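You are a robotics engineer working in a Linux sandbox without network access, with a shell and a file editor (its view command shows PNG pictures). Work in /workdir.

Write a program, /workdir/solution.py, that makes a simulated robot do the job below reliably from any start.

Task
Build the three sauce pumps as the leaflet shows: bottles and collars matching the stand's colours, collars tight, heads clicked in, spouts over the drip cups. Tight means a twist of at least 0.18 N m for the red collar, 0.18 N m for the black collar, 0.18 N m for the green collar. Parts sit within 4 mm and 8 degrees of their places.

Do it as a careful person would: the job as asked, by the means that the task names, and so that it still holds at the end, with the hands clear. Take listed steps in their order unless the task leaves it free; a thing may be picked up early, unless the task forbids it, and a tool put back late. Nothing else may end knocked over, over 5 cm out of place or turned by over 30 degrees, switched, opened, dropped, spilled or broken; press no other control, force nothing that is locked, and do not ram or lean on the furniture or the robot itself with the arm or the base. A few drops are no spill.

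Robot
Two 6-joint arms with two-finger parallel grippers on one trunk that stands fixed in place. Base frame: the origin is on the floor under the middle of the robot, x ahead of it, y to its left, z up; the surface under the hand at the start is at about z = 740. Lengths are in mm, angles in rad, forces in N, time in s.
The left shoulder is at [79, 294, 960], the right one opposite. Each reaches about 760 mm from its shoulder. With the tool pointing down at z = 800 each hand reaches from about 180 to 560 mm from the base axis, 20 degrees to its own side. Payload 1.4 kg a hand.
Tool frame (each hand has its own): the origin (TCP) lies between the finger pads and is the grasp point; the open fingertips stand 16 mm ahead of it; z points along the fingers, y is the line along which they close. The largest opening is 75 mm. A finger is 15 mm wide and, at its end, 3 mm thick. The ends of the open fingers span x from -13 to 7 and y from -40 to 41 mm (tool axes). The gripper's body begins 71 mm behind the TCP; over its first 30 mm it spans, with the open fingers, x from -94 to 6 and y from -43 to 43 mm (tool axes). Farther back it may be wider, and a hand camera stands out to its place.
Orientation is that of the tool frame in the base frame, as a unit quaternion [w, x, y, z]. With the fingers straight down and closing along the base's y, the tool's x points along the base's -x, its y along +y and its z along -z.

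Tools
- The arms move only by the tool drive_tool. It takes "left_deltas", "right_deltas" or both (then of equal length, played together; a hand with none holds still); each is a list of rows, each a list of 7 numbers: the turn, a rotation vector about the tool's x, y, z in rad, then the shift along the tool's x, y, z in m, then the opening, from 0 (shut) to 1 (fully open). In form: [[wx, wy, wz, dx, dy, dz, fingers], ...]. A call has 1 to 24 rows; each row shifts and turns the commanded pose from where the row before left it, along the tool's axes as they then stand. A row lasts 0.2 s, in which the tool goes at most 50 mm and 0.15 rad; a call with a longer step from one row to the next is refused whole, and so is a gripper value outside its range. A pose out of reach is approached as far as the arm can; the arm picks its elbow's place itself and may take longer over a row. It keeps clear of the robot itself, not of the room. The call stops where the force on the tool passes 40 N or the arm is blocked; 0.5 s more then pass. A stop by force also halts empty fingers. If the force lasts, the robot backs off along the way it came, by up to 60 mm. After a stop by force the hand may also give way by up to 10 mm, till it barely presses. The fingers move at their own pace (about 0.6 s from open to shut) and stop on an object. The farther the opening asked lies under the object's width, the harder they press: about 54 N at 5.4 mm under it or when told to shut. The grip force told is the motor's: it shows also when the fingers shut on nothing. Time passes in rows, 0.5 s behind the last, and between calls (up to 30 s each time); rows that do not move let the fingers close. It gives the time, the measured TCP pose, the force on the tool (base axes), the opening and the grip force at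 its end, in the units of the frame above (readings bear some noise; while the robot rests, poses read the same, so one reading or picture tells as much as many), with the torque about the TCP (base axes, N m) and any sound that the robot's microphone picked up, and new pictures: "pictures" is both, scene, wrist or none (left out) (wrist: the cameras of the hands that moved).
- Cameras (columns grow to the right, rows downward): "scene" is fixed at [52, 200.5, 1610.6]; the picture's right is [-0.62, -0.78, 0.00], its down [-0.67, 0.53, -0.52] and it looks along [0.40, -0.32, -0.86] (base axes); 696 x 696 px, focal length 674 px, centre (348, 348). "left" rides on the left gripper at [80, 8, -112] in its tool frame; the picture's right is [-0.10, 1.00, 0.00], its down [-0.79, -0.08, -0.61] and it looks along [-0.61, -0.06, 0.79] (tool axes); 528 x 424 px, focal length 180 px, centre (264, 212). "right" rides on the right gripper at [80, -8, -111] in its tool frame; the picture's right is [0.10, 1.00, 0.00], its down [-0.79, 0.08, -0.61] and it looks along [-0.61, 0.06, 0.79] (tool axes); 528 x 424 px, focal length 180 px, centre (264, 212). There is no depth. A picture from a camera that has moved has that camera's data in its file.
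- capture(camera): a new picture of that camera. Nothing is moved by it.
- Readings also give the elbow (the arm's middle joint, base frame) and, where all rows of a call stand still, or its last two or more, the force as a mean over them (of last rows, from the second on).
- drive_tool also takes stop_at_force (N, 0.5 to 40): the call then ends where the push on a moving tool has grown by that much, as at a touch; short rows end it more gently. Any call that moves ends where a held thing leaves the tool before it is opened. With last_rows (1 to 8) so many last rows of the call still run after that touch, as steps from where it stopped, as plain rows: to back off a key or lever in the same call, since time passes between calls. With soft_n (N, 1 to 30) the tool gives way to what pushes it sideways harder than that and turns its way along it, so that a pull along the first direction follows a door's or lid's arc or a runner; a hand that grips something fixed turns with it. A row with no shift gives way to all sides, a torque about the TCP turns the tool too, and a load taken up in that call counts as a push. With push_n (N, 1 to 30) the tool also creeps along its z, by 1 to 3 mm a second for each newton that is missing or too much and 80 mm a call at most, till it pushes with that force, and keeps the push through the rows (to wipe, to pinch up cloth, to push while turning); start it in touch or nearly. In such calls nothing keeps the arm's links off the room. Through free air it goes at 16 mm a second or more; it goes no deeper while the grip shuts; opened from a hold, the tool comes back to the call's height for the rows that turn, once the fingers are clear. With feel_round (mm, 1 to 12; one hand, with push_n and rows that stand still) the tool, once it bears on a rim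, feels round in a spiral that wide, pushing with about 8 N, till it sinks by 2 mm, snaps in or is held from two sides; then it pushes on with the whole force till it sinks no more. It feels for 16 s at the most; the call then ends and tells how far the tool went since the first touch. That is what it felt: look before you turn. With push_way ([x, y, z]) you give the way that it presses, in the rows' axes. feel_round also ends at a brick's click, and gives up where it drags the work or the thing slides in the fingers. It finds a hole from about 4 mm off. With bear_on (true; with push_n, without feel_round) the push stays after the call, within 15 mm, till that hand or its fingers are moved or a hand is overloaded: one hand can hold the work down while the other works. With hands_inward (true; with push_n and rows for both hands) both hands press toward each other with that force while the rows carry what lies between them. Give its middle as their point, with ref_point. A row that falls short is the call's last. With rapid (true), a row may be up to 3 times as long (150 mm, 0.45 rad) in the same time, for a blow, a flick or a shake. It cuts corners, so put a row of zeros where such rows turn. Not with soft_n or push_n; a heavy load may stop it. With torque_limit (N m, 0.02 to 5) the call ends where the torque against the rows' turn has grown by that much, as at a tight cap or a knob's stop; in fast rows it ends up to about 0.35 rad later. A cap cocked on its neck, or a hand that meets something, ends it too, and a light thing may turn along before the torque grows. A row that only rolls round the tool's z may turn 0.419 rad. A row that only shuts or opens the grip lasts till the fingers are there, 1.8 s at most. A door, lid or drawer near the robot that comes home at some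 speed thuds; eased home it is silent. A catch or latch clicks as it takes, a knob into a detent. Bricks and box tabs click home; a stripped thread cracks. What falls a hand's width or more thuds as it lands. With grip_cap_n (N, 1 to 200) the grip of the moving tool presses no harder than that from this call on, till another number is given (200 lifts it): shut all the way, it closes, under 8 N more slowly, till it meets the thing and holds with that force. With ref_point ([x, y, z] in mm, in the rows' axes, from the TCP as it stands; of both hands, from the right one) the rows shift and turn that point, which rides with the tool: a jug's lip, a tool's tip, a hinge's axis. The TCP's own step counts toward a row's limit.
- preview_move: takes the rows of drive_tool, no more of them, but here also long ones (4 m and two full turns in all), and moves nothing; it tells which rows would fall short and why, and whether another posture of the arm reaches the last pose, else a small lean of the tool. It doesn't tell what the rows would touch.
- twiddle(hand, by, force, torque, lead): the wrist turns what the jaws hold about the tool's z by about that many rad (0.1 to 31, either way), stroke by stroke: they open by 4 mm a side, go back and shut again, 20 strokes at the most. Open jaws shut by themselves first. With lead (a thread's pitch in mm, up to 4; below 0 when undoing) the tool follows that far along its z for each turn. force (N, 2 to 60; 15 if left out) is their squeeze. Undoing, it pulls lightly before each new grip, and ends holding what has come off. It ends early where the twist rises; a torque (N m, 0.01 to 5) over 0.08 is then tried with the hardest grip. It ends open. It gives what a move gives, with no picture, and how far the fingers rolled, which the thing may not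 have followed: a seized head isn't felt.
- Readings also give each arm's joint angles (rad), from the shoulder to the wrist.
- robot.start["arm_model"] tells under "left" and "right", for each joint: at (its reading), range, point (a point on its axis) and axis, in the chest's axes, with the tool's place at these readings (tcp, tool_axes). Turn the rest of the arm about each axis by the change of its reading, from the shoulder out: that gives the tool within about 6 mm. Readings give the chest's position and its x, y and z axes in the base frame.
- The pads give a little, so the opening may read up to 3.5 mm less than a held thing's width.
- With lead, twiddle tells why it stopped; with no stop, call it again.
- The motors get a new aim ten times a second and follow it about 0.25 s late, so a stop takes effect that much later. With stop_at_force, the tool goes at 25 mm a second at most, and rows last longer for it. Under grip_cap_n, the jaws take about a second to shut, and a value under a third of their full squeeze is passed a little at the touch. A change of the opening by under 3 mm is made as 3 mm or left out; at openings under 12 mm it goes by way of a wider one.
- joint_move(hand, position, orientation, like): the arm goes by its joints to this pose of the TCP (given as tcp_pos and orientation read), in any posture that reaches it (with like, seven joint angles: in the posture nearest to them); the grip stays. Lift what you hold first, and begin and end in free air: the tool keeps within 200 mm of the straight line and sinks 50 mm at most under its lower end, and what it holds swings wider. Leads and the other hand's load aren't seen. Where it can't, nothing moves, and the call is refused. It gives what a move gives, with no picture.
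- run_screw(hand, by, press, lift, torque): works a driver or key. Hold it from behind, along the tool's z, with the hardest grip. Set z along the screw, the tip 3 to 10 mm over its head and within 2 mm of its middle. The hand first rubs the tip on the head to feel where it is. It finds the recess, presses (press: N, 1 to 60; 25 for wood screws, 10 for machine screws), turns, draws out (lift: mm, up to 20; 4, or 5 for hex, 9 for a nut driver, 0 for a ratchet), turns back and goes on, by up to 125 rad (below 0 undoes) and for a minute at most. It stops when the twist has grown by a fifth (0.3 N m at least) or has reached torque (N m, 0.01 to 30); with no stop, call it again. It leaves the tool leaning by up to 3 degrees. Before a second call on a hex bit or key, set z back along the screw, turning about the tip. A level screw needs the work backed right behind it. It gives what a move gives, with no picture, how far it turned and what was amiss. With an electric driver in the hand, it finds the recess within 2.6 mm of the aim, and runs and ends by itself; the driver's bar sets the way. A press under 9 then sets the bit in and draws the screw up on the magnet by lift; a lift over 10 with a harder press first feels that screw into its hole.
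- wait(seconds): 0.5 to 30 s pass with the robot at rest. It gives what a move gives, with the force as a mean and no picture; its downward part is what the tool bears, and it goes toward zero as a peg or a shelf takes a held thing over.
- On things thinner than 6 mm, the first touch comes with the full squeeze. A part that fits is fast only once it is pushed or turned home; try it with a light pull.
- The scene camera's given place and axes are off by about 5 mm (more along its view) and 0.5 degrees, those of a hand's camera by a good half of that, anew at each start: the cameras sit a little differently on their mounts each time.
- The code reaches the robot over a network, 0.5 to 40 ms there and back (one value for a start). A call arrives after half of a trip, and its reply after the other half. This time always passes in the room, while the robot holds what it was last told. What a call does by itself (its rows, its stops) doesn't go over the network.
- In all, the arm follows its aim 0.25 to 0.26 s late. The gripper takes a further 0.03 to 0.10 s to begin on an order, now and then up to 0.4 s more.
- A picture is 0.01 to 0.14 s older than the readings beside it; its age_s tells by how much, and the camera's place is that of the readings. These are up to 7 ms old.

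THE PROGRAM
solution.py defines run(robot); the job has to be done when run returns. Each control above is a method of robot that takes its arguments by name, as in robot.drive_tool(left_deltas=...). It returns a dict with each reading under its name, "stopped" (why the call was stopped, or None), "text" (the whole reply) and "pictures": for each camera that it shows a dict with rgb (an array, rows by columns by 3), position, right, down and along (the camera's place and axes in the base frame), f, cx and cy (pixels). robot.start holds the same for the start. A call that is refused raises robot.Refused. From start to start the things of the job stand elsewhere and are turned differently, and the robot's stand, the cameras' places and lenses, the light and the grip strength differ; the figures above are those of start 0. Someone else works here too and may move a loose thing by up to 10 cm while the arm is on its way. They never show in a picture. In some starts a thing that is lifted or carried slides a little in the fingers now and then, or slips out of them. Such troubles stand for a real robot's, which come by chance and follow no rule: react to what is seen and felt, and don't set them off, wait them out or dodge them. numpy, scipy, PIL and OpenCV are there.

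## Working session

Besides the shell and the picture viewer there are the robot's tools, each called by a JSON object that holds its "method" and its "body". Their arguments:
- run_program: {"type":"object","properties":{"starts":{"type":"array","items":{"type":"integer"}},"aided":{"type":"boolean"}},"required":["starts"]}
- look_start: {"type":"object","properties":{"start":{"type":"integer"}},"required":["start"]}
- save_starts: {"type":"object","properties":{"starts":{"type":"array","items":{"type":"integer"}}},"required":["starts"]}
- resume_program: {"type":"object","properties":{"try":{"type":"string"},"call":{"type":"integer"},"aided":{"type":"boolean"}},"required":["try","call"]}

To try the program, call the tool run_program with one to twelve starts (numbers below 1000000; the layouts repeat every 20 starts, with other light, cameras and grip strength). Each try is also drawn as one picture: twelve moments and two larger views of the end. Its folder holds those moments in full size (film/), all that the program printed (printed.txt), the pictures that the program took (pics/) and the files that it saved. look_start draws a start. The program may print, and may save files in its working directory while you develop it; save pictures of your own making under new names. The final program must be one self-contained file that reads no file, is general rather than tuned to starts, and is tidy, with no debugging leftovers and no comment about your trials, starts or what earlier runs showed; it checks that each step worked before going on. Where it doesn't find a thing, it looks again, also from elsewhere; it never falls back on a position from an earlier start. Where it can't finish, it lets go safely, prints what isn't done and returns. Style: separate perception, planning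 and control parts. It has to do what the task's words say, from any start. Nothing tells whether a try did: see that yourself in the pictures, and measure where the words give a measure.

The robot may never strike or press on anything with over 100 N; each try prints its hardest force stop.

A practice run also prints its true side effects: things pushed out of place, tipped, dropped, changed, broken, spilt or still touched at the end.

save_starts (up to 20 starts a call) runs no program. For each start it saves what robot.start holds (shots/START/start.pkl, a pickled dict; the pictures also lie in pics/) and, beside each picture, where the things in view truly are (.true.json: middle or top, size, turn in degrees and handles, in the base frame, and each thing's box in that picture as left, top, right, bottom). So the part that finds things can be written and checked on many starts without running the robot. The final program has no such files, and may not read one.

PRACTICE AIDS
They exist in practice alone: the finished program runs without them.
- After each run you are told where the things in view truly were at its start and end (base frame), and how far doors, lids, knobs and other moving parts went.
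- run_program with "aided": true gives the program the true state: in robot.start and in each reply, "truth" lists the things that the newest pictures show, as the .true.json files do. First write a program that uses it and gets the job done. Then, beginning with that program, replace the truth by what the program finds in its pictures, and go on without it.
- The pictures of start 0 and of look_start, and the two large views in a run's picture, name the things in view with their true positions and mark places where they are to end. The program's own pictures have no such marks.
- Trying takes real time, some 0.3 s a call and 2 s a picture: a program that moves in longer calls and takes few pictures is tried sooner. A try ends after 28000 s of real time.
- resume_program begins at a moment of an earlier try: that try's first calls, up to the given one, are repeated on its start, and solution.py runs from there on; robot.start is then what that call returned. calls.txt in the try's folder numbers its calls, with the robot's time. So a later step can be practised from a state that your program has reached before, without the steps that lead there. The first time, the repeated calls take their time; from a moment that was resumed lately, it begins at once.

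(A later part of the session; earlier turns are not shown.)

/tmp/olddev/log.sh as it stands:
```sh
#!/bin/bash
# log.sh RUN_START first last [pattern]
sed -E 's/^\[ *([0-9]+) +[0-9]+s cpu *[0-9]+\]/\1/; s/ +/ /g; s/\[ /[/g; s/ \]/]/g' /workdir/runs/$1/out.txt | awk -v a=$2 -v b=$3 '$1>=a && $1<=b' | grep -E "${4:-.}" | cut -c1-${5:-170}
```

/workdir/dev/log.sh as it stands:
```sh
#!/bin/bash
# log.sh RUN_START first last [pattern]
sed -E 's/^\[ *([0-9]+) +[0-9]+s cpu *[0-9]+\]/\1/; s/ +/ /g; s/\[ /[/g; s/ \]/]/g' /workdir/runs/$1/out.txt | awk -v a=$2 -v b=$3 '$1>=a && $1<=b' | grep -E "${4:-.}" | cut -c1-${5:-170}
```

{"method": "run_program", "body": {"starts": [252,253,254,255,256,257,258,259,260,261,262,263], "aided": true}}

```text
start 252: the program ran to its end; ended at 1659 s after 1333 calls; force stops 0; side effects: none; picture: runs/054_start252/film.png
truly, at the start (base frame, mm): red bottle middle [517.0, 65.0, 802.0], turned 2.0 degrees; pump tube middle [384.0, -270.0, 762.0], turned 169.0 degrees; spring middle [412.0, -367.0, 768.0], turned 125.0 degrees; drip cup middle [635.0, 56.0, 760.0], turned -117.0 degrees; black bottle middle [635.0, -68.0, 802.0], turned -98.0 degrees; pump tube middle [634.0, -228.0, 760.0], turned -54.0 degrees; spring middle [455.0, -321.0, 768.0], turned -36.0 degrees; drip cup middle [365.0, -2.0, 760.0], turned -90.0 degrees; green bottle middle [626.0, 147.0, 802.0], turned 57.0 degrees; pump tube middle [615.0, -450.0, 816.0], turned -90.0 degrees; spring middle [554.0, -484.0, 768.0], turned -61.0 degrees; drip cup middle [317.0, 145.0, 756.0], turned -29.0 degrees; red collar middle [419.0, 85.0, 758.0], turned -157.0 degrees; pump head middle [568.0, -400.0, 760.0], turned -87.0 degrees; black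 collar middle [305.0, 7.0, 748.0], turned -104.0 degrees; pump head middle [345.0, -355.0, 755.0], turned -140.0 degrees
truly, at the end (base frame, mm): red bottle middle [546.0, -60.0, 810.0], turned 0.0 degrees; pump tube middle [546.0, -220.0, 828.0], turned -5.0 degrees; drip cup middle [479.0, -60.0, 768.0], turned -152.0 degrees; black bottle middle [546.0, -139.0, 810.0], turned -90.0 degrees; pump tube middle [545.0, -60.0, 828.0], turned -61.0 degrees; spring middle [546.0, -139.0, 882.0], turned 159.0 degrees; drip cup middle [479.0, -140.0, 768.0], turned -106.0 degrees; green bottle middle [546.0, -220.0, 810.0], turned 0.0 degrees; pump tube middle [546.0, -140.0, 828.0], turned -93.0 degrees; spring middle [546.0, -220.0, 882.0], turned 175.0 degrees; drip cup middle [479.0, -220.0, 768.0], turned -45.0 degrees; red collar middle [546.0, -60.0, 858.0], turned 76.0 degrees; pump head middle [516.0, -60.0, 897.0], turned -90.0 degrees; black collar middle [546.0, -139.0, 858.0], turned -17.0 degrees; pump head middle [517.0, -139.0, 897.0], turned -91.0 degrees; green collar middle [546.0, -220.0, 858.0], turned 1.0 degrees
All three pumps are built.

start 253: the program ran to its end; ended at 2101 s after 1578 calls; force stops 0; side effects: none; picture: runs/054_start253/film.png
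truly, at the start (base frame, mm): red bottle middle [607.0, -10.0, 802.0], turned -97.0 degrees; pump tube middle [640.0, -204.0, 758.0], turned -34.0 degrees; spring middle [408.0, -286.0, 768.0], turned 145.0 degrees; drip cup middle [318.0, -99.0, 756.0], turned 109.0 degrees; black bottle middle [667.0, 137.0, 799.0], turned -129.0 degrees; pump tube middle [577.0, -435.0, 762.0], turned -125.0 degrees; spring middle [563.0, -340.0, 768.0], turned 178.0 degrees; drip cup middle [393.0, -18.0, 760.0], turned -81.0 degrees; green bottle middle [564.0, 133.0, 802.0], turned -102.0 degrees; pump tube middle [630.0, -549.0, 760.0], turned 97.0 degrees; spring middle [496.0, -590.0, 758.0], turned -15.0 degrees; drip cup middle [323.0, 159.0, 758.0], turned 71.0 degrees; red collar middle [304.0, 36.0, 748.0], turned -75.0 degrees; pump head middle [374.0, -375.0, 760.0], turned 136.0 degrees; black collar middle [478.0, 68.0, 758.0], turned -128.0 degrees; pump head middle [337.0, -219.0, 754.0], turned -154.0 degrees
truly, at the end (base frame, mm): red bottle middle [546.0, -110.0, 810.0], turned -91.0 degrees; pump tube middle [546.0, -111.0, 828.0], turned 7.0 degrees; spring middle [548.0, -270.0, 882.0], turned 107.0 degrees; drip cup middle [479.0, -270.0, 768.0], turned 49.0 degrees; black bottle middle [546.0, -190.0, 810.0], turned 180.0 degrees; pump tube middle [547.0, -270.0, 828.0], turned 143.0 degrees; spring middle [547.0, -189.0, 882.0], turned -31.0 degrees; drip cup middle [479.0, -190.0, 768.0], turned 138.0 degrees; green bottle middle [546.0, -270.0, 810.0], turned 180.0 degrees; pump tube middle [547.0, -189.0, 828.0], turned 114.0 degrees; spring middle [546.0, -111.0, 882.0], turned 8.0 degrees; drip cup middle [479.0, -110.0, 768.0], turned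 152.0 degrees; red collar middle [546.0, -110.0, 858.0], turned 8.0 degrees; pump head middle [518.0, -269.0, 897.0], turned -92.0 degrees; black collar middle [546.0, -190.0, 858.0], turned 50.0 degrees; pump head middle [518.0, -190.0, 897.0], turned -90.0 degrees
All three pumps are built.

start 254: the program ran to its end; ended at 1677 s after 1388 calls; force stops 0; side effects: none; picture: runs/054_start254/film.png
truly, at the start (base frame, mm): red bottle middle [520.0, 116.0, 802.0], turned 149.0 degrees; pump tube middle [399.0, -319.0, 762.0], turned -176.0 degrees; spring middle [620.0, -205.0, 768.0], turned 34.0 degrees; drip cup middle [520.0, -26.0, 760.0], turned 85.0 degrees; black bottle middle [623.0, -21.0, 802.0], turned 169.0 degrees; pump tube middle [440.0, -367.0, 762.0], turned 116.0 degrees; spring middle [661.0, -459.0, 758.0], turned 114.0 degrees; drip cup middle [341.0, 141.0, 760.0], turned 86.0 degrees; green bottle middle [642.0, 87.0, 802.0], turned -92.0 degrees; pump tube middle [615.0, -500.0, 816.0], turned -90.0 degrees; spring middle [479.0, -503.0, 768.0], turned 24.0 degrees; drip cup middle [362.0, -150.0, 760.0], turned -9.0 degrees; red collar middle [384.0, -53.0, 758.0], turned 116.0 degrees; pump head middle [322.0, -392.0, 755.0], turned 140.0 degrees; black collar middle [390.0, 69.0, 758.0], turned -10.0 degrees; pump head middle [440.0, -415.0, 760.0], turned 12.0 degrees
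truly, at the end (base frame, mm): red bottle middle [547.0, -112.0, 810.0], turned 179.0 degrees; pump tube middle [545.0, -271.0, 828.0], turned 151.0 degrees; drip cup middle [479.0, -271.0, 768.0], turned 123.0 degrees; black bottle middle [547.0, -191.0, 810.0], turned 179.0 degrees; pump tube middle [546.0, -112.0, 828.0], turned 17.0 degrees; drip cup middle [480.0, -111.0, 768.0], turned 87.0 degrees; green bottle middle [546.0, -271.0, 810.0], turned 179.0 degrees; pump tube middle [546.0, -190.0, 828.0], turned 96.0 degrees; spring middle [546.0, -112.0, 882.0], turned 169.0 degrees; drip cup middle [480.0, -191.0, 768.0], turned -76.0 degrees; red collar middle [547.0, -112.0, 858.0], turned -92.0 degrees; pump head middle [516.0, -271.0, 897.0], turned -90.0 degrees; black collar middle [547.0, -191.0, 858.0], turned -87.0 degrees; pump head middle [517.0, -112.0, 897.0], turned -89.0 degrees; green collar middle [546.0, -271.0, 858.0], turned 160.0 degrees; pump head middle [517.0, -190.0, 897.0], turned -91.0 degrees
All three pumps are built.

start 255: the program ran to its end; ended at 2510 s after 1822 calls; force stops 0; side effects: none; picture: runs/054_start255/film.png
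truly, at the start (base frame, mm): red bottle middle [548.0, 156.0, 802.0], turned 59.0 degrees; pump tube middle [346.0, -277.0, 762.0], turned 112.0 degrees; spring middle [385.0, -356.0, 768.0], turned 54.0 degrees; drip cup middle [257.0, -124.0, 750.0], turned -129.0 degrees; black bottle middle [424.0, 99.0, 802.0], turned 28.0 degrees; pump tube middle [565.0, -395.0, 816.0], turned -90.0 degrees; spring middle [611.0, -409.0, 758.0], turned -177.0 degrees; drip cup middle [341.0, 16.0, 760.0], turned -26.0 degrees; green bottle middle [638.0, 201.0, 792.0], turned 170.0 degrees; pump tube middle [565.0, -450.0, 816.0], turned -90.0 degrees; spring middle [362.0, -486.0, 768.0], turned 73.0 degrees; drip cup middle [259.0, 66.0, 750.0], turned 15.0 degrees; red collar middle [300.0, 141.0, 758.0], turned 37.0 degrees; pump head middle [322.0, -200.0, 760.0], turned 170.0 degrees; black collar middle [463.0, 201.0, 758.0], turned -60.0 degrees; pump head middle [485.0, -316.0, 760.0], turned -38.0 degrees
truly, at the end (base frame, mm): red bottle middle [496.0, -63.0, 810.0], turned -90.0 degrees; pump tube middle [496.0, -222.0, 828.0], turned 147.0 degrees; spring middle [497.0, -142.0, 882.0], turned 99.0 degrees; drip cup middle [430.0, -222.0, 768.0], turned -127.0 degrees; black bottle middle [496.0, -143.0, 810.0], turned 0.0 degrees; pump tube middle [496.0, -63.0, 828.0], turned -161.0 degrees; spring middle [496.0, -222.0, 882.0], turned 177.0 degrees; drip cup middle [430.0, -62.0, 768.0], turned -116.0 degrees; green bottle middle [495.0, -222.0, 810.0], turned 90.0 degrees; pump tube middle [497.0, -142.0, 828.0], turned -154.0 degrees; spring middle [495.0, -63.0, 882.0], turned -92.0 degrees; drip cup middle [430.0, -142.0, 768.0], turned 82.0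 degrees; red collar middle [496.0, -63.0, 858.0], turned 175.0 degrees; pump head middle [468.0, -143.0, 897.0], turned -90.0 degrees; black collar middle [496.0, -143.0, 858.0], turned -36.0 degrees; pump head middle [466.0, -64.0, 897.0], turned -89.0 degrees
All three pumps are built.

start 256: the program ran to its end; ended at 2142 s after 1611 calls; force stops 0; side effects: none; picture: runs/054_start256/film.png
truly, at the start (base frame, mm): red bottle middle [479.0, 8.0, 802.0], turned -131.0 degrees; pump tube middle [531.0, -444.0, 761.0], turned -103.0 degrees; spring middle [595.0, -294.0, 768.0], turned -139.0 degrees; drip cup middle [315.0, -130.0, 760.0], turned -90.0 degrees; black bottle middle [642.0, 92.0, 792.0], turned 15.0 degrees; pump tube middle [279.0, -444.0, 758.0], turned 22.0 degrees; spring middle [595.0, -262.0, 768.0], turned -104.0 degrees; drip cup middle [315.0, -52.0, 760.0], turned -90.0 degrees; green bottle middle [537.0, 136.0, 802.0], turned -7.0 degrees; pump tube middle [565.0, -500.0, 816.0], turned -90.0 degrees; spring middle [495.0, -575.0, 758.0], turned -131.0 degrees; drip cup middle [307.0, 102.0, 760.0], turned 35.0 degrees; red collar middle [380.0, -10.0, 758.0], turned -90.0 degrees; pump head middle [371.0, -390.0, 773.0], turned -90.0 degrees; black collar middle [252.0, -67.0, 748.0], turned -164.0 degrees; pump head middle [282.0, -246.0, 750.0], turned -112.0 degrees
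truly, at the end (base frame, mm): red bottle middle [496.0, -110.0, 810.0], turned 180.0 degrees; pump tube middle [495.0, -190.0, 828.0], turned 21.0 degrees; spring middle [497.0, -110.0, 882.0], turned 142.0 degrees; drip cup middle [429.0, -190.0, 768.0], turned -107.0 degrees; black bottle middle [496.0, -190.0, 810.0], turned -1.0 degrees; pump tube middle [496.0, -111.0, 828.0], turned 67.0 degrees; spring middle [496.0, -190.0, 882.0], turned -86.0 degrees; drip cup middle [429.0, -110.0, 768.0], turned -64.0 degrees; green bottle middle [495.0, -269.0, 810.0], turned -90.0 degrees; pump tube middle [495.0, -270.0, 828.0], turned -43.0 degrees; spring middle [495.0, -270.0, 882.0], turned 144.0 degrees; drip cup middle [429.0, -270.0, 768.0], turned -64.0 degrees; red collar middle [496.0, -110.0, 858.0], turned -15.0 degrees; pump head middle [466.0, -190.0, 897.0], turned -90.0 degrees; black collar middle [496.0, -190.0, 858.0], turned -75.0 degrees; pump head middle [467.0, -110.0, 897.0], turned -91.0 degrees
All three pumps are built.

start 257: the program ran to its end; ended at 2382 s after 1863 calls; force stops 0; side effects: none; picture: runs/054_start257/film.png
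truly, at the start (base frame, mm): red bottle middle [566.0, 72.0, 802.0], turned -176.0 degrees; pump tube middle [419.0, -365.0, 762.0], turned -91.0 degrees; spring middle [596.0, -402.0, 768.0], turned -120.0 degrees; drip cup middle [259.0, -77.0, 754.0], turned 32.0 degrees; black bottle middle [588.0, -58.0, 802.0], turned -100.0 degrees; pump tube middle [593.0, -163.0, 762.0], turned 145.0 degrees; spring middle [510.0, -333.0, 768.0], turned 83.0 degrees; drip cup middle [294.0, 40.0, 760.0], turned -78.0 degrees; green bottle middle [442.0, 197.0, 802.0], turned 110.0 degrees; pump tube middle [605.0, -484.0, 800.0], turned 32.0 degrees; spring middle [402.0, -531.0, 758.0], turned 85.0 degrees; drip cup middle [303.0, 117.0, 760.0], turned -141.0 degrees; red collar middle [380.0, 40.0, 758.0], turned -90.0 degrees; pump head middle [329.0, -169.0, 760.0], turned 162.0 degrees; black collar middle [380.0, 113.0, 758.0], turned -90.0 degrees; pump head middle [335.0, -289.0, 760.0], turned 140.0 degrees
truly, at the end (base frame, mm): red bottle middle [498.0, -60.0, 810.0], turned 89.0 degrees; pump tube middle [497.0, -60.0, 828.0], turned 73.0 degrees; spring middle [496.0, -222.0, 882.0], turned 5.0 degrees; drip cup middle [429.0, -220.0, 768.0], turned 175.0 degrees; black bottle middle [496.0, -141.0, 810.0], turned -91.0 degrees; pump tube middle [497.0, -141.0, 828.0], turned 170.0 degrees; spring middle [498.0, -60.0, 882.0], turned 1.0 degrees; drip cup middle [430.0, -140.0, 768.0], turned 66.0 degrees; green bottle middle [496.0, -221.0, 810.0], turned -1.0 degrees; pump tube middle [495.0, -222.0, 828.0], turned 0.0 degrees; spring middle [498.0, -140.0, 882.0], turned -83.0 degrees; drip cup middle [431.0, -60.0, 768.0], turned 118.0 degrees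; red collar middle [498.0, -60.0, 858.0], turned -139.0 degrees; pump head middle [466.0, -221.0, 897.0], turned -92.0 degrees; black collar middle [496.0, -141.0, 858.0], turned 83.0 degrees; pump head middle [468.0, -138.0, 897.0], turned -94.0 degrees
All three pumps are built.

start 258: the program ran to its end; ended at 3253 s after 1960 calls; force stops 0; side effects: pu head0 on the floor; picture: runs/054_start258/film.png
truly, at the start (base frame, mm): red bottle middle [631.0, -50.0, 802.0], turned -98.0 degrees; pump tube middle [585.0, -350.0, 761.0], turned -16.0 degrees; spring middle [668.0, -208.0, 752.0], turned -76.0 degrees; drip cup middle [378.0, -178.0, 760.0], turned 75.0 degrees; black bottle middle [537.0, 131.0, 802.0], turned 93.0 degrees; pump tube middle [636.0, -303.0, 760.0], turned 135.0 degrees; spring middle [636.0, -260.0, 768.0], turned 161.0 degrees; drip cup middle [497.0, 49.0, 760.0], turned 31.0 degrees; green bottle middle [649.0, 100.0, 802.0], turned -83.0 degrees; pump tube middle [615.0, -500.0, 816.0], turned -90.0 degrees; spring middle [528.0, -581.0, 758.0], turned 153.0 degrees; drip cup middle [316.0, 59.0, 756.0], turned -57.0 degrees; red collar middle [345.0, 153.0, 758.0], turned 96.0 degrees; pump head middle [549.0, -471.0, 760.0], turned -173.0 degrees; black collar middle [338.0, -25.0, 758.0], turned -52.0 degrees; pump head middle [345.0, -470.0, 754.0], turned 87.0 degrees
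truly, at the end (base frame, mm): red bottle middle [549.0, -111.0, 810.0], turned -91.0 degrees; pump tube middle [545.0, -192.0, 828.0], turned -119.0 degrees; drip cup middle [480.0, -190.0, 768.0], turned 154.0 degrees; black bottle middle [546.0, -192.0, 810.0], turned 88.0 degrees; pump tube middle [545.0, -272.0, 828.0], turned 8.0 degrees; spring middle [549.0, -110.0, 882.0], turned 18.0 degrees; drip cup middle [482.0, -110.0, 768.0], turned -36.0 degrees; green bottle middle [545.0, -272.0, 810.0], turned 179.0 degrees; pump tube middle [549.0, -111.0, 828.0], turned -124.0 degrees; spring middle [546.0, -194.0, 882.0], turned 98.0 degrees; drip cup middle [479.0, -270.0, 768.0], turned 83.0 degrees; red collar middle [549.0, -111.0, 858.0], turned 15.0 degrees; pump head middle [236.0, -283.0, 10.0], turned 81.0 degrees; black collar middle [546.0, -192.0, 858.0], turned -72.0 degrees; pump head middle [519.0, -110.0, 897.0], turned -92.0 degrees; green collar middle [545.0, -272.0, 858.0], turned -74.0 degrees
/workdir/snap/28090318/l_skills.py:226: RuntimeWarning: invalid value encountered in arccos
  P('STROKE', arm.name, np.degrees([angle, stroke.angle, np.arccos(-stroke.grip[2, 2])]))  #dbg
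Not done: the head of the black pump.

start 259: the program ran to its end; ended at 1889 s after 1421 calls; force stops 0; side effects: none; picture: runs/054_start259/film.png
truly, at the start (base frame, mm): red bottle middle [517.0, -35.0, 802.0], turned 123.0 degrees; pump tube middle [387.0, -393.0, 762.0], turned 108.0 degrees; spring middle [576.0, -454.0, 768.0], turned 81.0 degrees; drip cup middle [365.0, -180.0, 760.0], turned -90.0 degrees; black bottle middle [537.0, 106.0, 802.0], turned 4.0 degrees; pump tube middle [499.0, -511.0, 765.0], turned 58.0 degrees; spring middle [395.0, -237.0, 768.0], turned -19.0 degrees; drip cup middle [365.0, -102.0, 760.0], turned -90.0 degrees; green bottle middle [687.0, 23.0, 796.0], turned -75.0 degrees; pump tube middle [615.0, -550.0, 816.0], turned -90.0 degrees; spring middle [578.0, -565.0, 768.0], turned 91.0 degrees; drip cup middle [303.0, -26.0, 750.0], turned -121.0 degrees; red collar middle [616.0, -66.0, 758.0], turned -155.0 degrees; pump head middle [347.0, -286.0, 754.0], turned 88.0 degrees; black collar middle [364.0, 104.0, 758.0], turned -15.0 degrees; pump head middle [428.0, -461.0, 760.0], turned 15.0 degrees
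truly, at the end (base frame, mm): red bottle middle [546.0, -160.0, 810.0], turned 90.0 degrees; pump tube middle [545.0, -320.0, 828.0], turned 104.0 degrees; spring middle [546.0, -240.0, 882.0], turned 149.0 degrees; drip cup middle [479.0, -160.0, 768.0], turned 18.0 degrees; black bottle middle [546.0, -239.0, 810.0], turned 0.0 degrees; pump tube middle [546.0, -159.0, 828.0], turned 18.0 degrees; spring middle [546.0, -320.0, 882.0], turned 136.0 degrees; drip cup middle [479.0, -240.0, 768.0], turned -21.0 degrees; green bottle middle [546.0, -321.0, 810.0], turned -90.0 degrees; pump tube middle [546.0, -240.0, 828.0], turned 178.0 degrees; spring middle [547.0, -159.0, 882.0], turned 126.0 degrees; drip cup middle [479.0, -320.0, 768.0], turned 91.0 degrees; red collar middle [546.0, -160.0, 858.0], turned -168.0 degrees; pump head middle [517.0, -159.0, 897.0], turned -91.0 degrees; black collar middle [546.0, -239.0, 858.0], turned -99.0 degrees; pump head middle [517.0, -239.0, 897.0], turned -91.0 degrees
All three pumps are built.

start 260: the program ran to its end; ended at 2493 s after 2037 calls; force stops 0; side effects: none; picture: runs/054_start260/film.png
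truly, at the start (base frame, mm): red bottle middle [504.0, 114.0, 802.0], turned 72.0 degrees; pump tube middle [582.0, -368.0, 765.0], turned 12.0 degrees; spring middle [673.0, -444.0, 758.0], turned 175.0 degrees; drip cup middle [319.0, -198.0, 756.0], turned 167.0 degrees; black bottle middle [608.0, 36.0, 802.0], turned 72.0 degrees; pump tube middle [410.0, -357.0, 762.0], turned -51.0 degrees; spring middle [672.0, -324.0, 747.0], turned -90.0 degrees; drip cup middle [469.0, 10.0, 760.0], turned 177.0 degrees; green bottle middle [610.0, 115.0, 802.0], turned -90.0 degrees; pump tube middle [615.0, -500.0, 816.0], turned -90.0 degrees; spring middle [471.0, -542.0, 768.0], turned -133.0 degrees; drip cup middle [365.0, 26.0, 760.0], turned -90.0 degrees; red collar middle [359.0, 131.0, 758.0], turned -92.0 degrees; pump head middle [377.0, -428.0, 760.0], turned -178.0 degrees; black collar middle [301.0, -17.0, 748.0], turned 26.0 degrees; pump head middle [382.0, -271.0, 760.0], turned 85.0 degrees
truly, at the end (base frame, mm): red bottle middle [547.0, -110.0, 810.0], turned -2.0 degrees; pump tube middle [544.0, -192.0, 828.0], turned -173.0 degrees; spring middle [545.0, -192.0, 882.0], turned -146.0 degrees; drip cup middle [480.0, -109.0, 768.0], turned 98.0 degrees; black bottle middle [545.0, -192.0, 810.0], turned -2.0 degrees; pump tube middle [547.0, -111.0, 828.0], turned 85.0 degrees; spring middle [543.0, -270.0, 882.0], turned -136.0 degrees; drip cup middle [478.0, -189.0, 768.0], turned -6.0 degrees; green bottle middle [542.0, -270.0, 810.0], turned 177.0 degrees; pump tube middle [543.0, -270.0, 828.0], turned -99.0 degrees; spring middle [548.0, -111.0, 882.0], turned 120.0 degrees; drip cup middle [476.0, -269.0, 768.0], turned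 -145.0 degrees; red collar middle [547.0, -110.0, 858.0], turned -109.0 degrees; pump head middle [515.0, -191.0, 897.0], turned -92.0 degrees; black collar middle [545.0, -192.0, 858.0], turned -71.0 degrees; pump head middle [518.0, -109.0, 897.0], turned -94.0 degrees
All three pumps are built.

start 261: the program ran to its end; ended at 2079 s after 1542 calls; force stops 0; side effects: none; picture: runs/054_start261/film.png
truly, at the start (base frame, mm): red bottle middle [535.0, 75.0, 802.0], turned 86.0 degrees; pump tube middle [370.0, -384.0, 762.0], turned -108.0 degrees; spring middle [342.0, -336.0, 768.0], turned 150.0 degrees; drip cup middle [324.0, 85.0, 758.0], turned 168.0 degrees; black bottle middle [600.0, -8.0, 802.0], turned -99.0 degrees; pump tube middle [573.0, -496.0, 762.0], turned -45.0 degrees; spring middle [343.0, -435.0, 768.0], turned 4.0 degrees; drip cup middle [491.0, -67.0, 760.0], turned -12.0 degrees; green bottle middle [624.0, 89.0, 802.0], turned 156.0 degrees; pump tube middle [642.0, -593.0, 762.0], turned -14.0 degrees; spring middle [521.0, -594.0, 768.0], turned -123.0 degrees; drip cup middle [321.0, -39.0, 757.0], turned -165.0 degrees; red collar middle [339.0, -211.0, 758.0], turned 50.0 degrees; pump head middle [421.0, -440.0, 773.0], turned -90.0 degrees; black collar middle [471.0, 8.0, 758.0], turned 105.0 degrees; pump head middle [421.0, -495.0, 773.0], turned -90.0 degrees
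truly, at the end (base frame, mm): red bottle middle [546.0, -160.0, 810.0], turned 90.0 degrees; pump tube middle [547.0, -241.0, 828.0], turned 21.0 degrees; spring middle [547.0, -160.0, 882.0], turned -160.0 degrees; drip cup middle [480.0, -240.0, 768.0], turned 96.0 degrees; black bottle middle [546.0, -241.0, 810.0], turned -90.0 degrees; pump tube middle [546.0, -160.0, 828.0], turned -15.0 degrees; spring middle [547.0, -241.0, 882.0], turned -15.0 degrees; drip cup middle [480.0, -160.0, 768.0], turned -169.0 degrees; green bottle middle [546.0, -320.0, 810.0], turned 89.0 degrees; pump tube middle [546.0, -320.0, 828.0], turned -157.0 degrees; spring middle [547.0, -320.0, 882.0], turned -78.0 degrees; drip cup middle [479.0, -320.0, 768.0], turned 120.0 degrees; red collar middle [546.0, -160.0, 858.0], turned 69.0 degrees; pump head middle [517.0, -320.0, 897.0], turned -90.0 degrees; black collar middle [546.0, -241.0, 858.0], turned -27.0 degrees; pump head middle [518.0, -241.0, 897.0], turned -90.0 degrees
All three pumps are built.

start 262: the program ran to its end; ended at 1865 s after 1414 calls; force stops 0; side effects: none; picture: runs/054_start262/film.png
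truly, at the start (base frame, mm): red bottle middle [466.0, 60.0, 802.0], turned 14.0 degrees; pump tube middle [524.0, -357.0, 761.0], turned 112.0 degrees; spring middle [481.0, -297.0, 768.0], turned -173.0 degrees; drip cup middle [275.0, -116.0, 758.0], turned -102.0 degrees; black bottle middle [579.0, -11.0, 802.0], turned 94.0 degrees; pump tube middle [312.0, -391.0, 762.0], turned 28.0 degrees; spring middle [565.0, -246.0, 768.0], turned -33.0 degrees; drip cup middle [295.0, -22.0, 760.0], turned -147.0 degrees; green bottle middle [547.0, 108.0, 802.0], turned 175.0 degrees; pump tube middle [565.0, -450.0, 816.0], turned -90.0 degrees; spring middle [368.0, -535.0, 758.0], turned 135.0 degrees; drip cup middle [263.0, 63.0, 755.0], turned 157.0 degrees; red collar middle [380.0, 40.0, 758.0], turned -90.0 degrees; pump head middle [400.0, -330.0, 760.0], turned -96.0 degrees; black collar middle [317.0, 164.0, 758.0], turned 12.0 degrees; pump head middle [316.0, -237.0, 760.0], turned 91.0 degrees
truly, at the end (base frame, mm): red bottle middle [496.0, -59.0, 810.0], turned 90.0 degrees; pump tube middle [495.0, -220.0, 828.0], turned 46.0 degrees; spring middle [496.0, -59.0, 882.0], turned 113.0 degrees; drip cup middle [429.0, -60.0, 768.0], turned -80.0 degrees; black bottle middle [496.0, -140.0, 810.0], turned 89.0 degrees; pump tube middle [496.0, -59.0, 828.0], turned 41.0 degrees; drip cup middle [429.0, -140.0, 768.0], turned -121.0 degrees; green bottle middle [496.0, -220.0, 810.0], turned -180.0 degrees; pump tube middle [496.0, -140.0, 828.0], turned -51.0 degrees; drip cup middle [429.0, -220.0, 768.0], turned -104.0 degrees; red collar middle [496.0, -59.0, 858.0], turned 64.0 degrees; pump head middle [466.0, -139.0, 897.0], turned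 -91.0 degrees; black collar middle [496.0, -140.0, 858.0], turned 84.0 degrees; pump head middle [467.0, -58.0, 897.0], turned -92.0 degrees; green collar middle [496.0, -220.0, 858.0], turned -51.0 degrees; pump head middle [466.0, -219.0, 897.0], turned -94.0 degrees
All three pumps are built.

start 263: the program ran to its end; ended at 2297 s after 1799 calls; force stops 0; side effects: none; picture: runs/054_start263/film.png
truly, at the start (base frame, mm): red bottle middle [625.0, 155.0, 802.0], turned 170.0 degrees; pump tube middle [446.0, -323.0, 762.0], turned -45.0 degrees; spring middle [460.0, -86.0, 768.0], turned 123.0 degrees; drip cup middle [358.0, -3.0, 750.0], turned 156.0 degrees; black bottle middle [742.0, 306.0, 792.0], turned 162.0 degrees; pump tube middle [726.0, -140.0, 751.0], turned -167.0 degrees; spring middle [718.0, -286.0, 758.0], turned 101.0 degrees; drip cup middle [397.0, 79.0, 760.0], turned -151.0 degrees; green bottle middle [476.0, 309.0, 802.0], turned -175.0 degrees; pump tube middle [700.0, -349.0, 758.0], turned -147.0 degrees; spring middle [415.0, -408.0, 758.0], turned -30.0 degrees; drip cup middle [539.0, 123.0, 760.0], turned -171.0 degrees; red collar middle [366.0, 175.0, 754.0], turned 61.0 degrees; pump head middle [397.0, -146.0, 757.0], turned -124.0 degrees; black collar middle [581.0, 237.0, 758.0], turned 144.0 degrees; pump head middle [467.0, -241.0, 760.0], turned -121.0 degrees
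truly, at the end (base frame, mm): red bottle middle [596.0, 39.0, 810.0], turned 179.0 degrees; pump tube middle [595.0, -39.0, 828.0], turned 67.0 degrees; spring middle [597.0, 38.0, 882.0], turned -116.0 degrees; drip cup middle [530.0, 41.0, 768.0], turned 90.0 degrees; black bottle middle [595.0, -40.0, 810.0], turned 89.0 degrees; pump tube middle [597.0, 38.0, 828.0], turned -50.0 degrees; spring middle [594.0, -120.0, 882.0], turned 32.0 degrees; drip cup middle [529.0, -39.0, 768.0], turned -17.0 degrees; green bottle middle [593.0, -120.0, 810.0], turned 179.0 degrees; pump tube middle [593.0, -121.0, 828.0], turned 140.0 degrees; spring middle [594.0, -39.0, 882.0], turned -37.0 degrees; drip cup middle [527.0, -119.0, 768.0], turned -37.0 degrees; red collar middle [596.0, 39.0, 858.0], turned -19.0 degrees; pump head middle [567.0, 38.0, 897.0], turned -90.0 degrees; black collar middle [595.0, -40.0, 858.0], turned -32.0 degrees; pump head middle [564.0, -120.0, 897.0], turned -91.0 degrees
All three pumps are built.
```

```bash
cd /workdir
grep -v " ok " cache/synth_A.txt | cut -c1-260; wc -l cache/synth_A.txt; for d in runs/054_start*; do s=$(basename $d); f=$(grep "FRESH JOB" $d/out.txt | sed -E 's/^\[ *([0-9]+).*/\1/'); echo "== $s fresh at $f"; dev/log.sh $s $f 9999 "SETBACK|missing .|Traceback|towed" 120 | grep -v -E "FAINT|SEARCHED" | head -24; grep -E "heard: .*(thud|crack)|stopped" $d/replies.txt | sed -E 's/(left|right) joints allow[^]]*\]//; s/push_way[^]]*\]//' | cut -c1-100; done
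```

```text
/tmp/srcA/l_skills.py:226: RuntimeWarning: invalid value encountered in arccos
  P('STROKE', arm.name, np.degrees([angle, stroke.angle, np.arccos(-stroke.grip[2, 2])]))  #dbg
1044 FAIL board[537. -46.] takes 17 tows 3 drops 0 short 0 cpu 41 {'no way for the drip cup': 1, 'no drip cup can be taken': 8} drip cup@[169.  -8.   7.] up1.0
1080 FAIL board[ 535. -231.] takes 17 tows 2 drops 0 short 0 cpu 73 {'no way for the green bottle': 2, 'no tube can be taken': 7, 'no way for the tube': 2} tube@[ 144. -384.    2.] up0.1
101 cache/synth_A.txt
== 054_start252 fresh at 326
1168 SETBACK the head is not clicked in with its spout over the cup None
1185 SETBACK the head is not clicked in with its spout over the cup None
1307 SETBACK the head is not clicked in with its spout over the cup None
== 054_start253 fresh at 345
460 SETBACK the drip cup does not sit right [-10.23 -79.71 19.52]
1106 SETBACK the way to the spring is blocked [112.32 -126.44 18.02]
1158 SETBACK the head is not where it was [-104.48 -347.59 6.38]
1243 SETBACK out of reach None
1243 SETBACK out of reach None
1343 SETBACK no way for the head None
1344 SETBACK no way for the head None
1344 SETBACK no way for the head None
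1344 SETBACK no way for the head None
1344 SETBACK no way for the head None
1351 SETBACK the head was put down short of its place [-34.32 -165.27 11.79]
1393 SETBACK the head is not where it was [-103.94 300.44 9.78]
1519 SETBACK the head does not go in None
== 054_start254 fresh at 324
1102 towed [-0. -0. 5.71 38.91 10.17 -0.]
1175 towed [0. -0. 0.23 -2.57 1.95 -0.]
1219 towed [0. 0. 0.53 -0.65 0.93 -0.]
== 054_start255 fresh at 360
480 STOCK missing red bottle
580 SETBACK the drip cup does not sit right [-10.85 -0. 19.45]
799 SETBACK the tube is not where it was [171.52 -73.28 4.05]
1075 SETBACK the black collar is not where it was [-172.34 320.4 5.07]
1388 towed [0. -0. 3.49 23.11 5.85 0.]
1454 towed [0. -0. 0.23 -0.57 1.97 0.]
1675 SETBACK the head is not where it was [71.94 -369.48 4.44]
1703 SETBACK out of reach None
1703 SETBACK out of reach None
1726 SETBACK the fingers have missed the head [-137.08 -158.6 26.18]
== 054_start256 fresh at 364
567 SETBACK the black bottle is not where it was [202.15 281.89 41.82]
1109 SETBACK the spring has left the hand [10.15 85.85 152.34]
1271 STOCK missing spring
1271 SETBACK no spring is to be seen None
1414 SETBACK the spring does not go in None
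1109 drive_tool {} |  stopped in row 7 (right hand): the held thing left the tool; the commanded pos
== 054_start257 fresh at 327
608 SETBACK the black bottle does not go in None
734 SETBACK the tube is not where it was [155.47 -29.84 21.18]
811 SETBACK the tube is not where it was [220.47 -337.51 2.33]
1001 SETBACK the black collar is not where it was [-120.78 277.12 7.86]
1318 towed [-0. 0. 7.3 48.71 13.94 0.]
1398 towed [-0. 0. 0.37 -3.54 1.93 0.]
1440 towed [-0. 0. 0.71 -1.24 0.53 0.]
1547 SETBACK the head does not go in None
1602 SETBACK the head is not clicked in with its spout over the cup None
1608 SETBACK the head is not where it was [-118.41 -352.93 4.17]
1710 SETBACK the head does not go in None
== 054_start258 fresh at 329
735 towed [0. -0. 10.49 68.54 24.06 0.]
747 SETBACK the way to the tube is blocked [348.31 -264.6 1.3]
793 SETBACK the tube is not where it was [-107.67 -289.13 11.83]
1188 SETBACK the spring is not where it was [156.45 -354.56 7.92]
1281 towed [0. -0. 0.72 -3.63 2.45 0.]
1325 towed [0. -0. 1.11 -1.17 0.33 0.]
1363 SETBACK the head is not where it was [-108.96 -359.18 4.35]
1561 STOCK missing head
1561 SETBACK no head is to be seen None
1607 STOCK missing head
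1607 SETBACK no head is to be seen None
1670 STOCK missing head
1670 SETBACK no head is to be seen None
1721 STOCK missing head
1721 SETBACK no head is to be seen None
1764 STOCK missing head
1764 SETBACK no head is to be seen None
1810 STOCK missing head
1810 SETBACK no head is to be seen None
1860 STOCK missing head
1860 SETBACK no head is to be seen None
1907 STOCK missing head
1907 SETBACK no head is to be seen None
1953 STOCK missing head
823 drive_tool {} |  heard: thud, thud
== 054_start259 fresh at 363
448 SETBACK the spring is not where it was [134.91 -41.7 6.61]
478 SETBACK out of reach None
1242 SETBACK the head is not clicked in with its spout over the cup None
== 054_start260 fresh at 362
579 towed [0. -0. 13.87 87.08 37.57 0.]
807 SETBACK the tube has left the hand [-89.33 -37.62 56.68]
1297 SETBACK the head is not where it was [59.04 -346.41 5.47]
1418 SETBACK the head does not sit right [32.78 60.93 147.15]
1520 SETBACK the head does not go in None
1691 SETBACK the head does not go in None
1775 towed [0. -0. 0.93 -3.56 2.39 0.]
1821 towed [0. -0. 1.59 0.68 -0.92 0.]
1842 SETBACK the head is not where it was [-73. -394.65 4.53]
1940 SETBACK the head does not go in None
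2012 SETBACK out of reach None
807 drive_tool {} |  stopped in row 4 (right hand): the held thing left the tool; the commanded pose
== 054_start261 fresh at 386
539 SETBACK the drip cup does not sit right [-11.1 0.2 19.62]
640 SETBACK the green bottle is not where it was [135.5 332.35 52.72]
1014 SETBACK the black collar is not where it was [-88.92 52.71 7.83]
== 054_start262 fresh at 353
840 SETBACK the black collar is not where it was [-123.01 303.65 8.27]
1308 SETBACK the fingers have missed the head [-145.73 -239.86 27.96]
== 054_start263 fresh at 357
572 towed [-0. 0. 6.21 42.89 10.45 0.]
715 SETBACK the black bottle is not where it was [188.4 328.18 48.23]
850 SETBACK the fingers have missed the tube [-5.82 -284.05 23.46]
1350 SETBACK the spring does not go in None
1454 towed [-0. 0. 11.23 73.58 26.75 -0.]
1670 towed [-0. 0. 0.83 -2.64 2.65 -0.]
1720 towed [-0. 0. 1.23 -0.06 -0.35 -0.]
```

```bash
cd /workdir && ls && cat solution.py | head -30 && tail -5 cache/synth_A.txt && wc -l cache/synth_A.txt && ps aux | grep -c synth
```

```text
cache
dev
old
pics
runs
shots
snap
solution.py
src
start0
import sys,os; os.environ['OMP_NUM_THREADS']='1'; sys.path[:0]=['/workdir/snap/28090318','/workdir/dev']
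import m_job,dbg,traceback,cv2
cv2.setNumThreads(1)
def run(robot):
    R=dbg.Counting(robot)
    try: import scramble; scramble.run(R)
    except Exception: dbg.P(traceback.format_exc()); raise
    dbg.P('END')
1094 ok   board[ 482. -218.] takes 19 tows 0 drops 0 short 0 cpu 22  
1095 ok   board[ 436. -142.] takes 20 tows 0 drops 0 short 0 cpu 47  
1096 ok   board[449. -89.] takes 19 tows 0 drops 0 short 0 cpu 27  
1097 ok   board[ 490. -240.] takes 20 tows 0 drops 0 short 0 cpu 26  
1098 ok   board[ 437. -145.] takes 24 tows 2 drops 0 short 0 cpu 54  
101 cache/synth_A.txt
3
```

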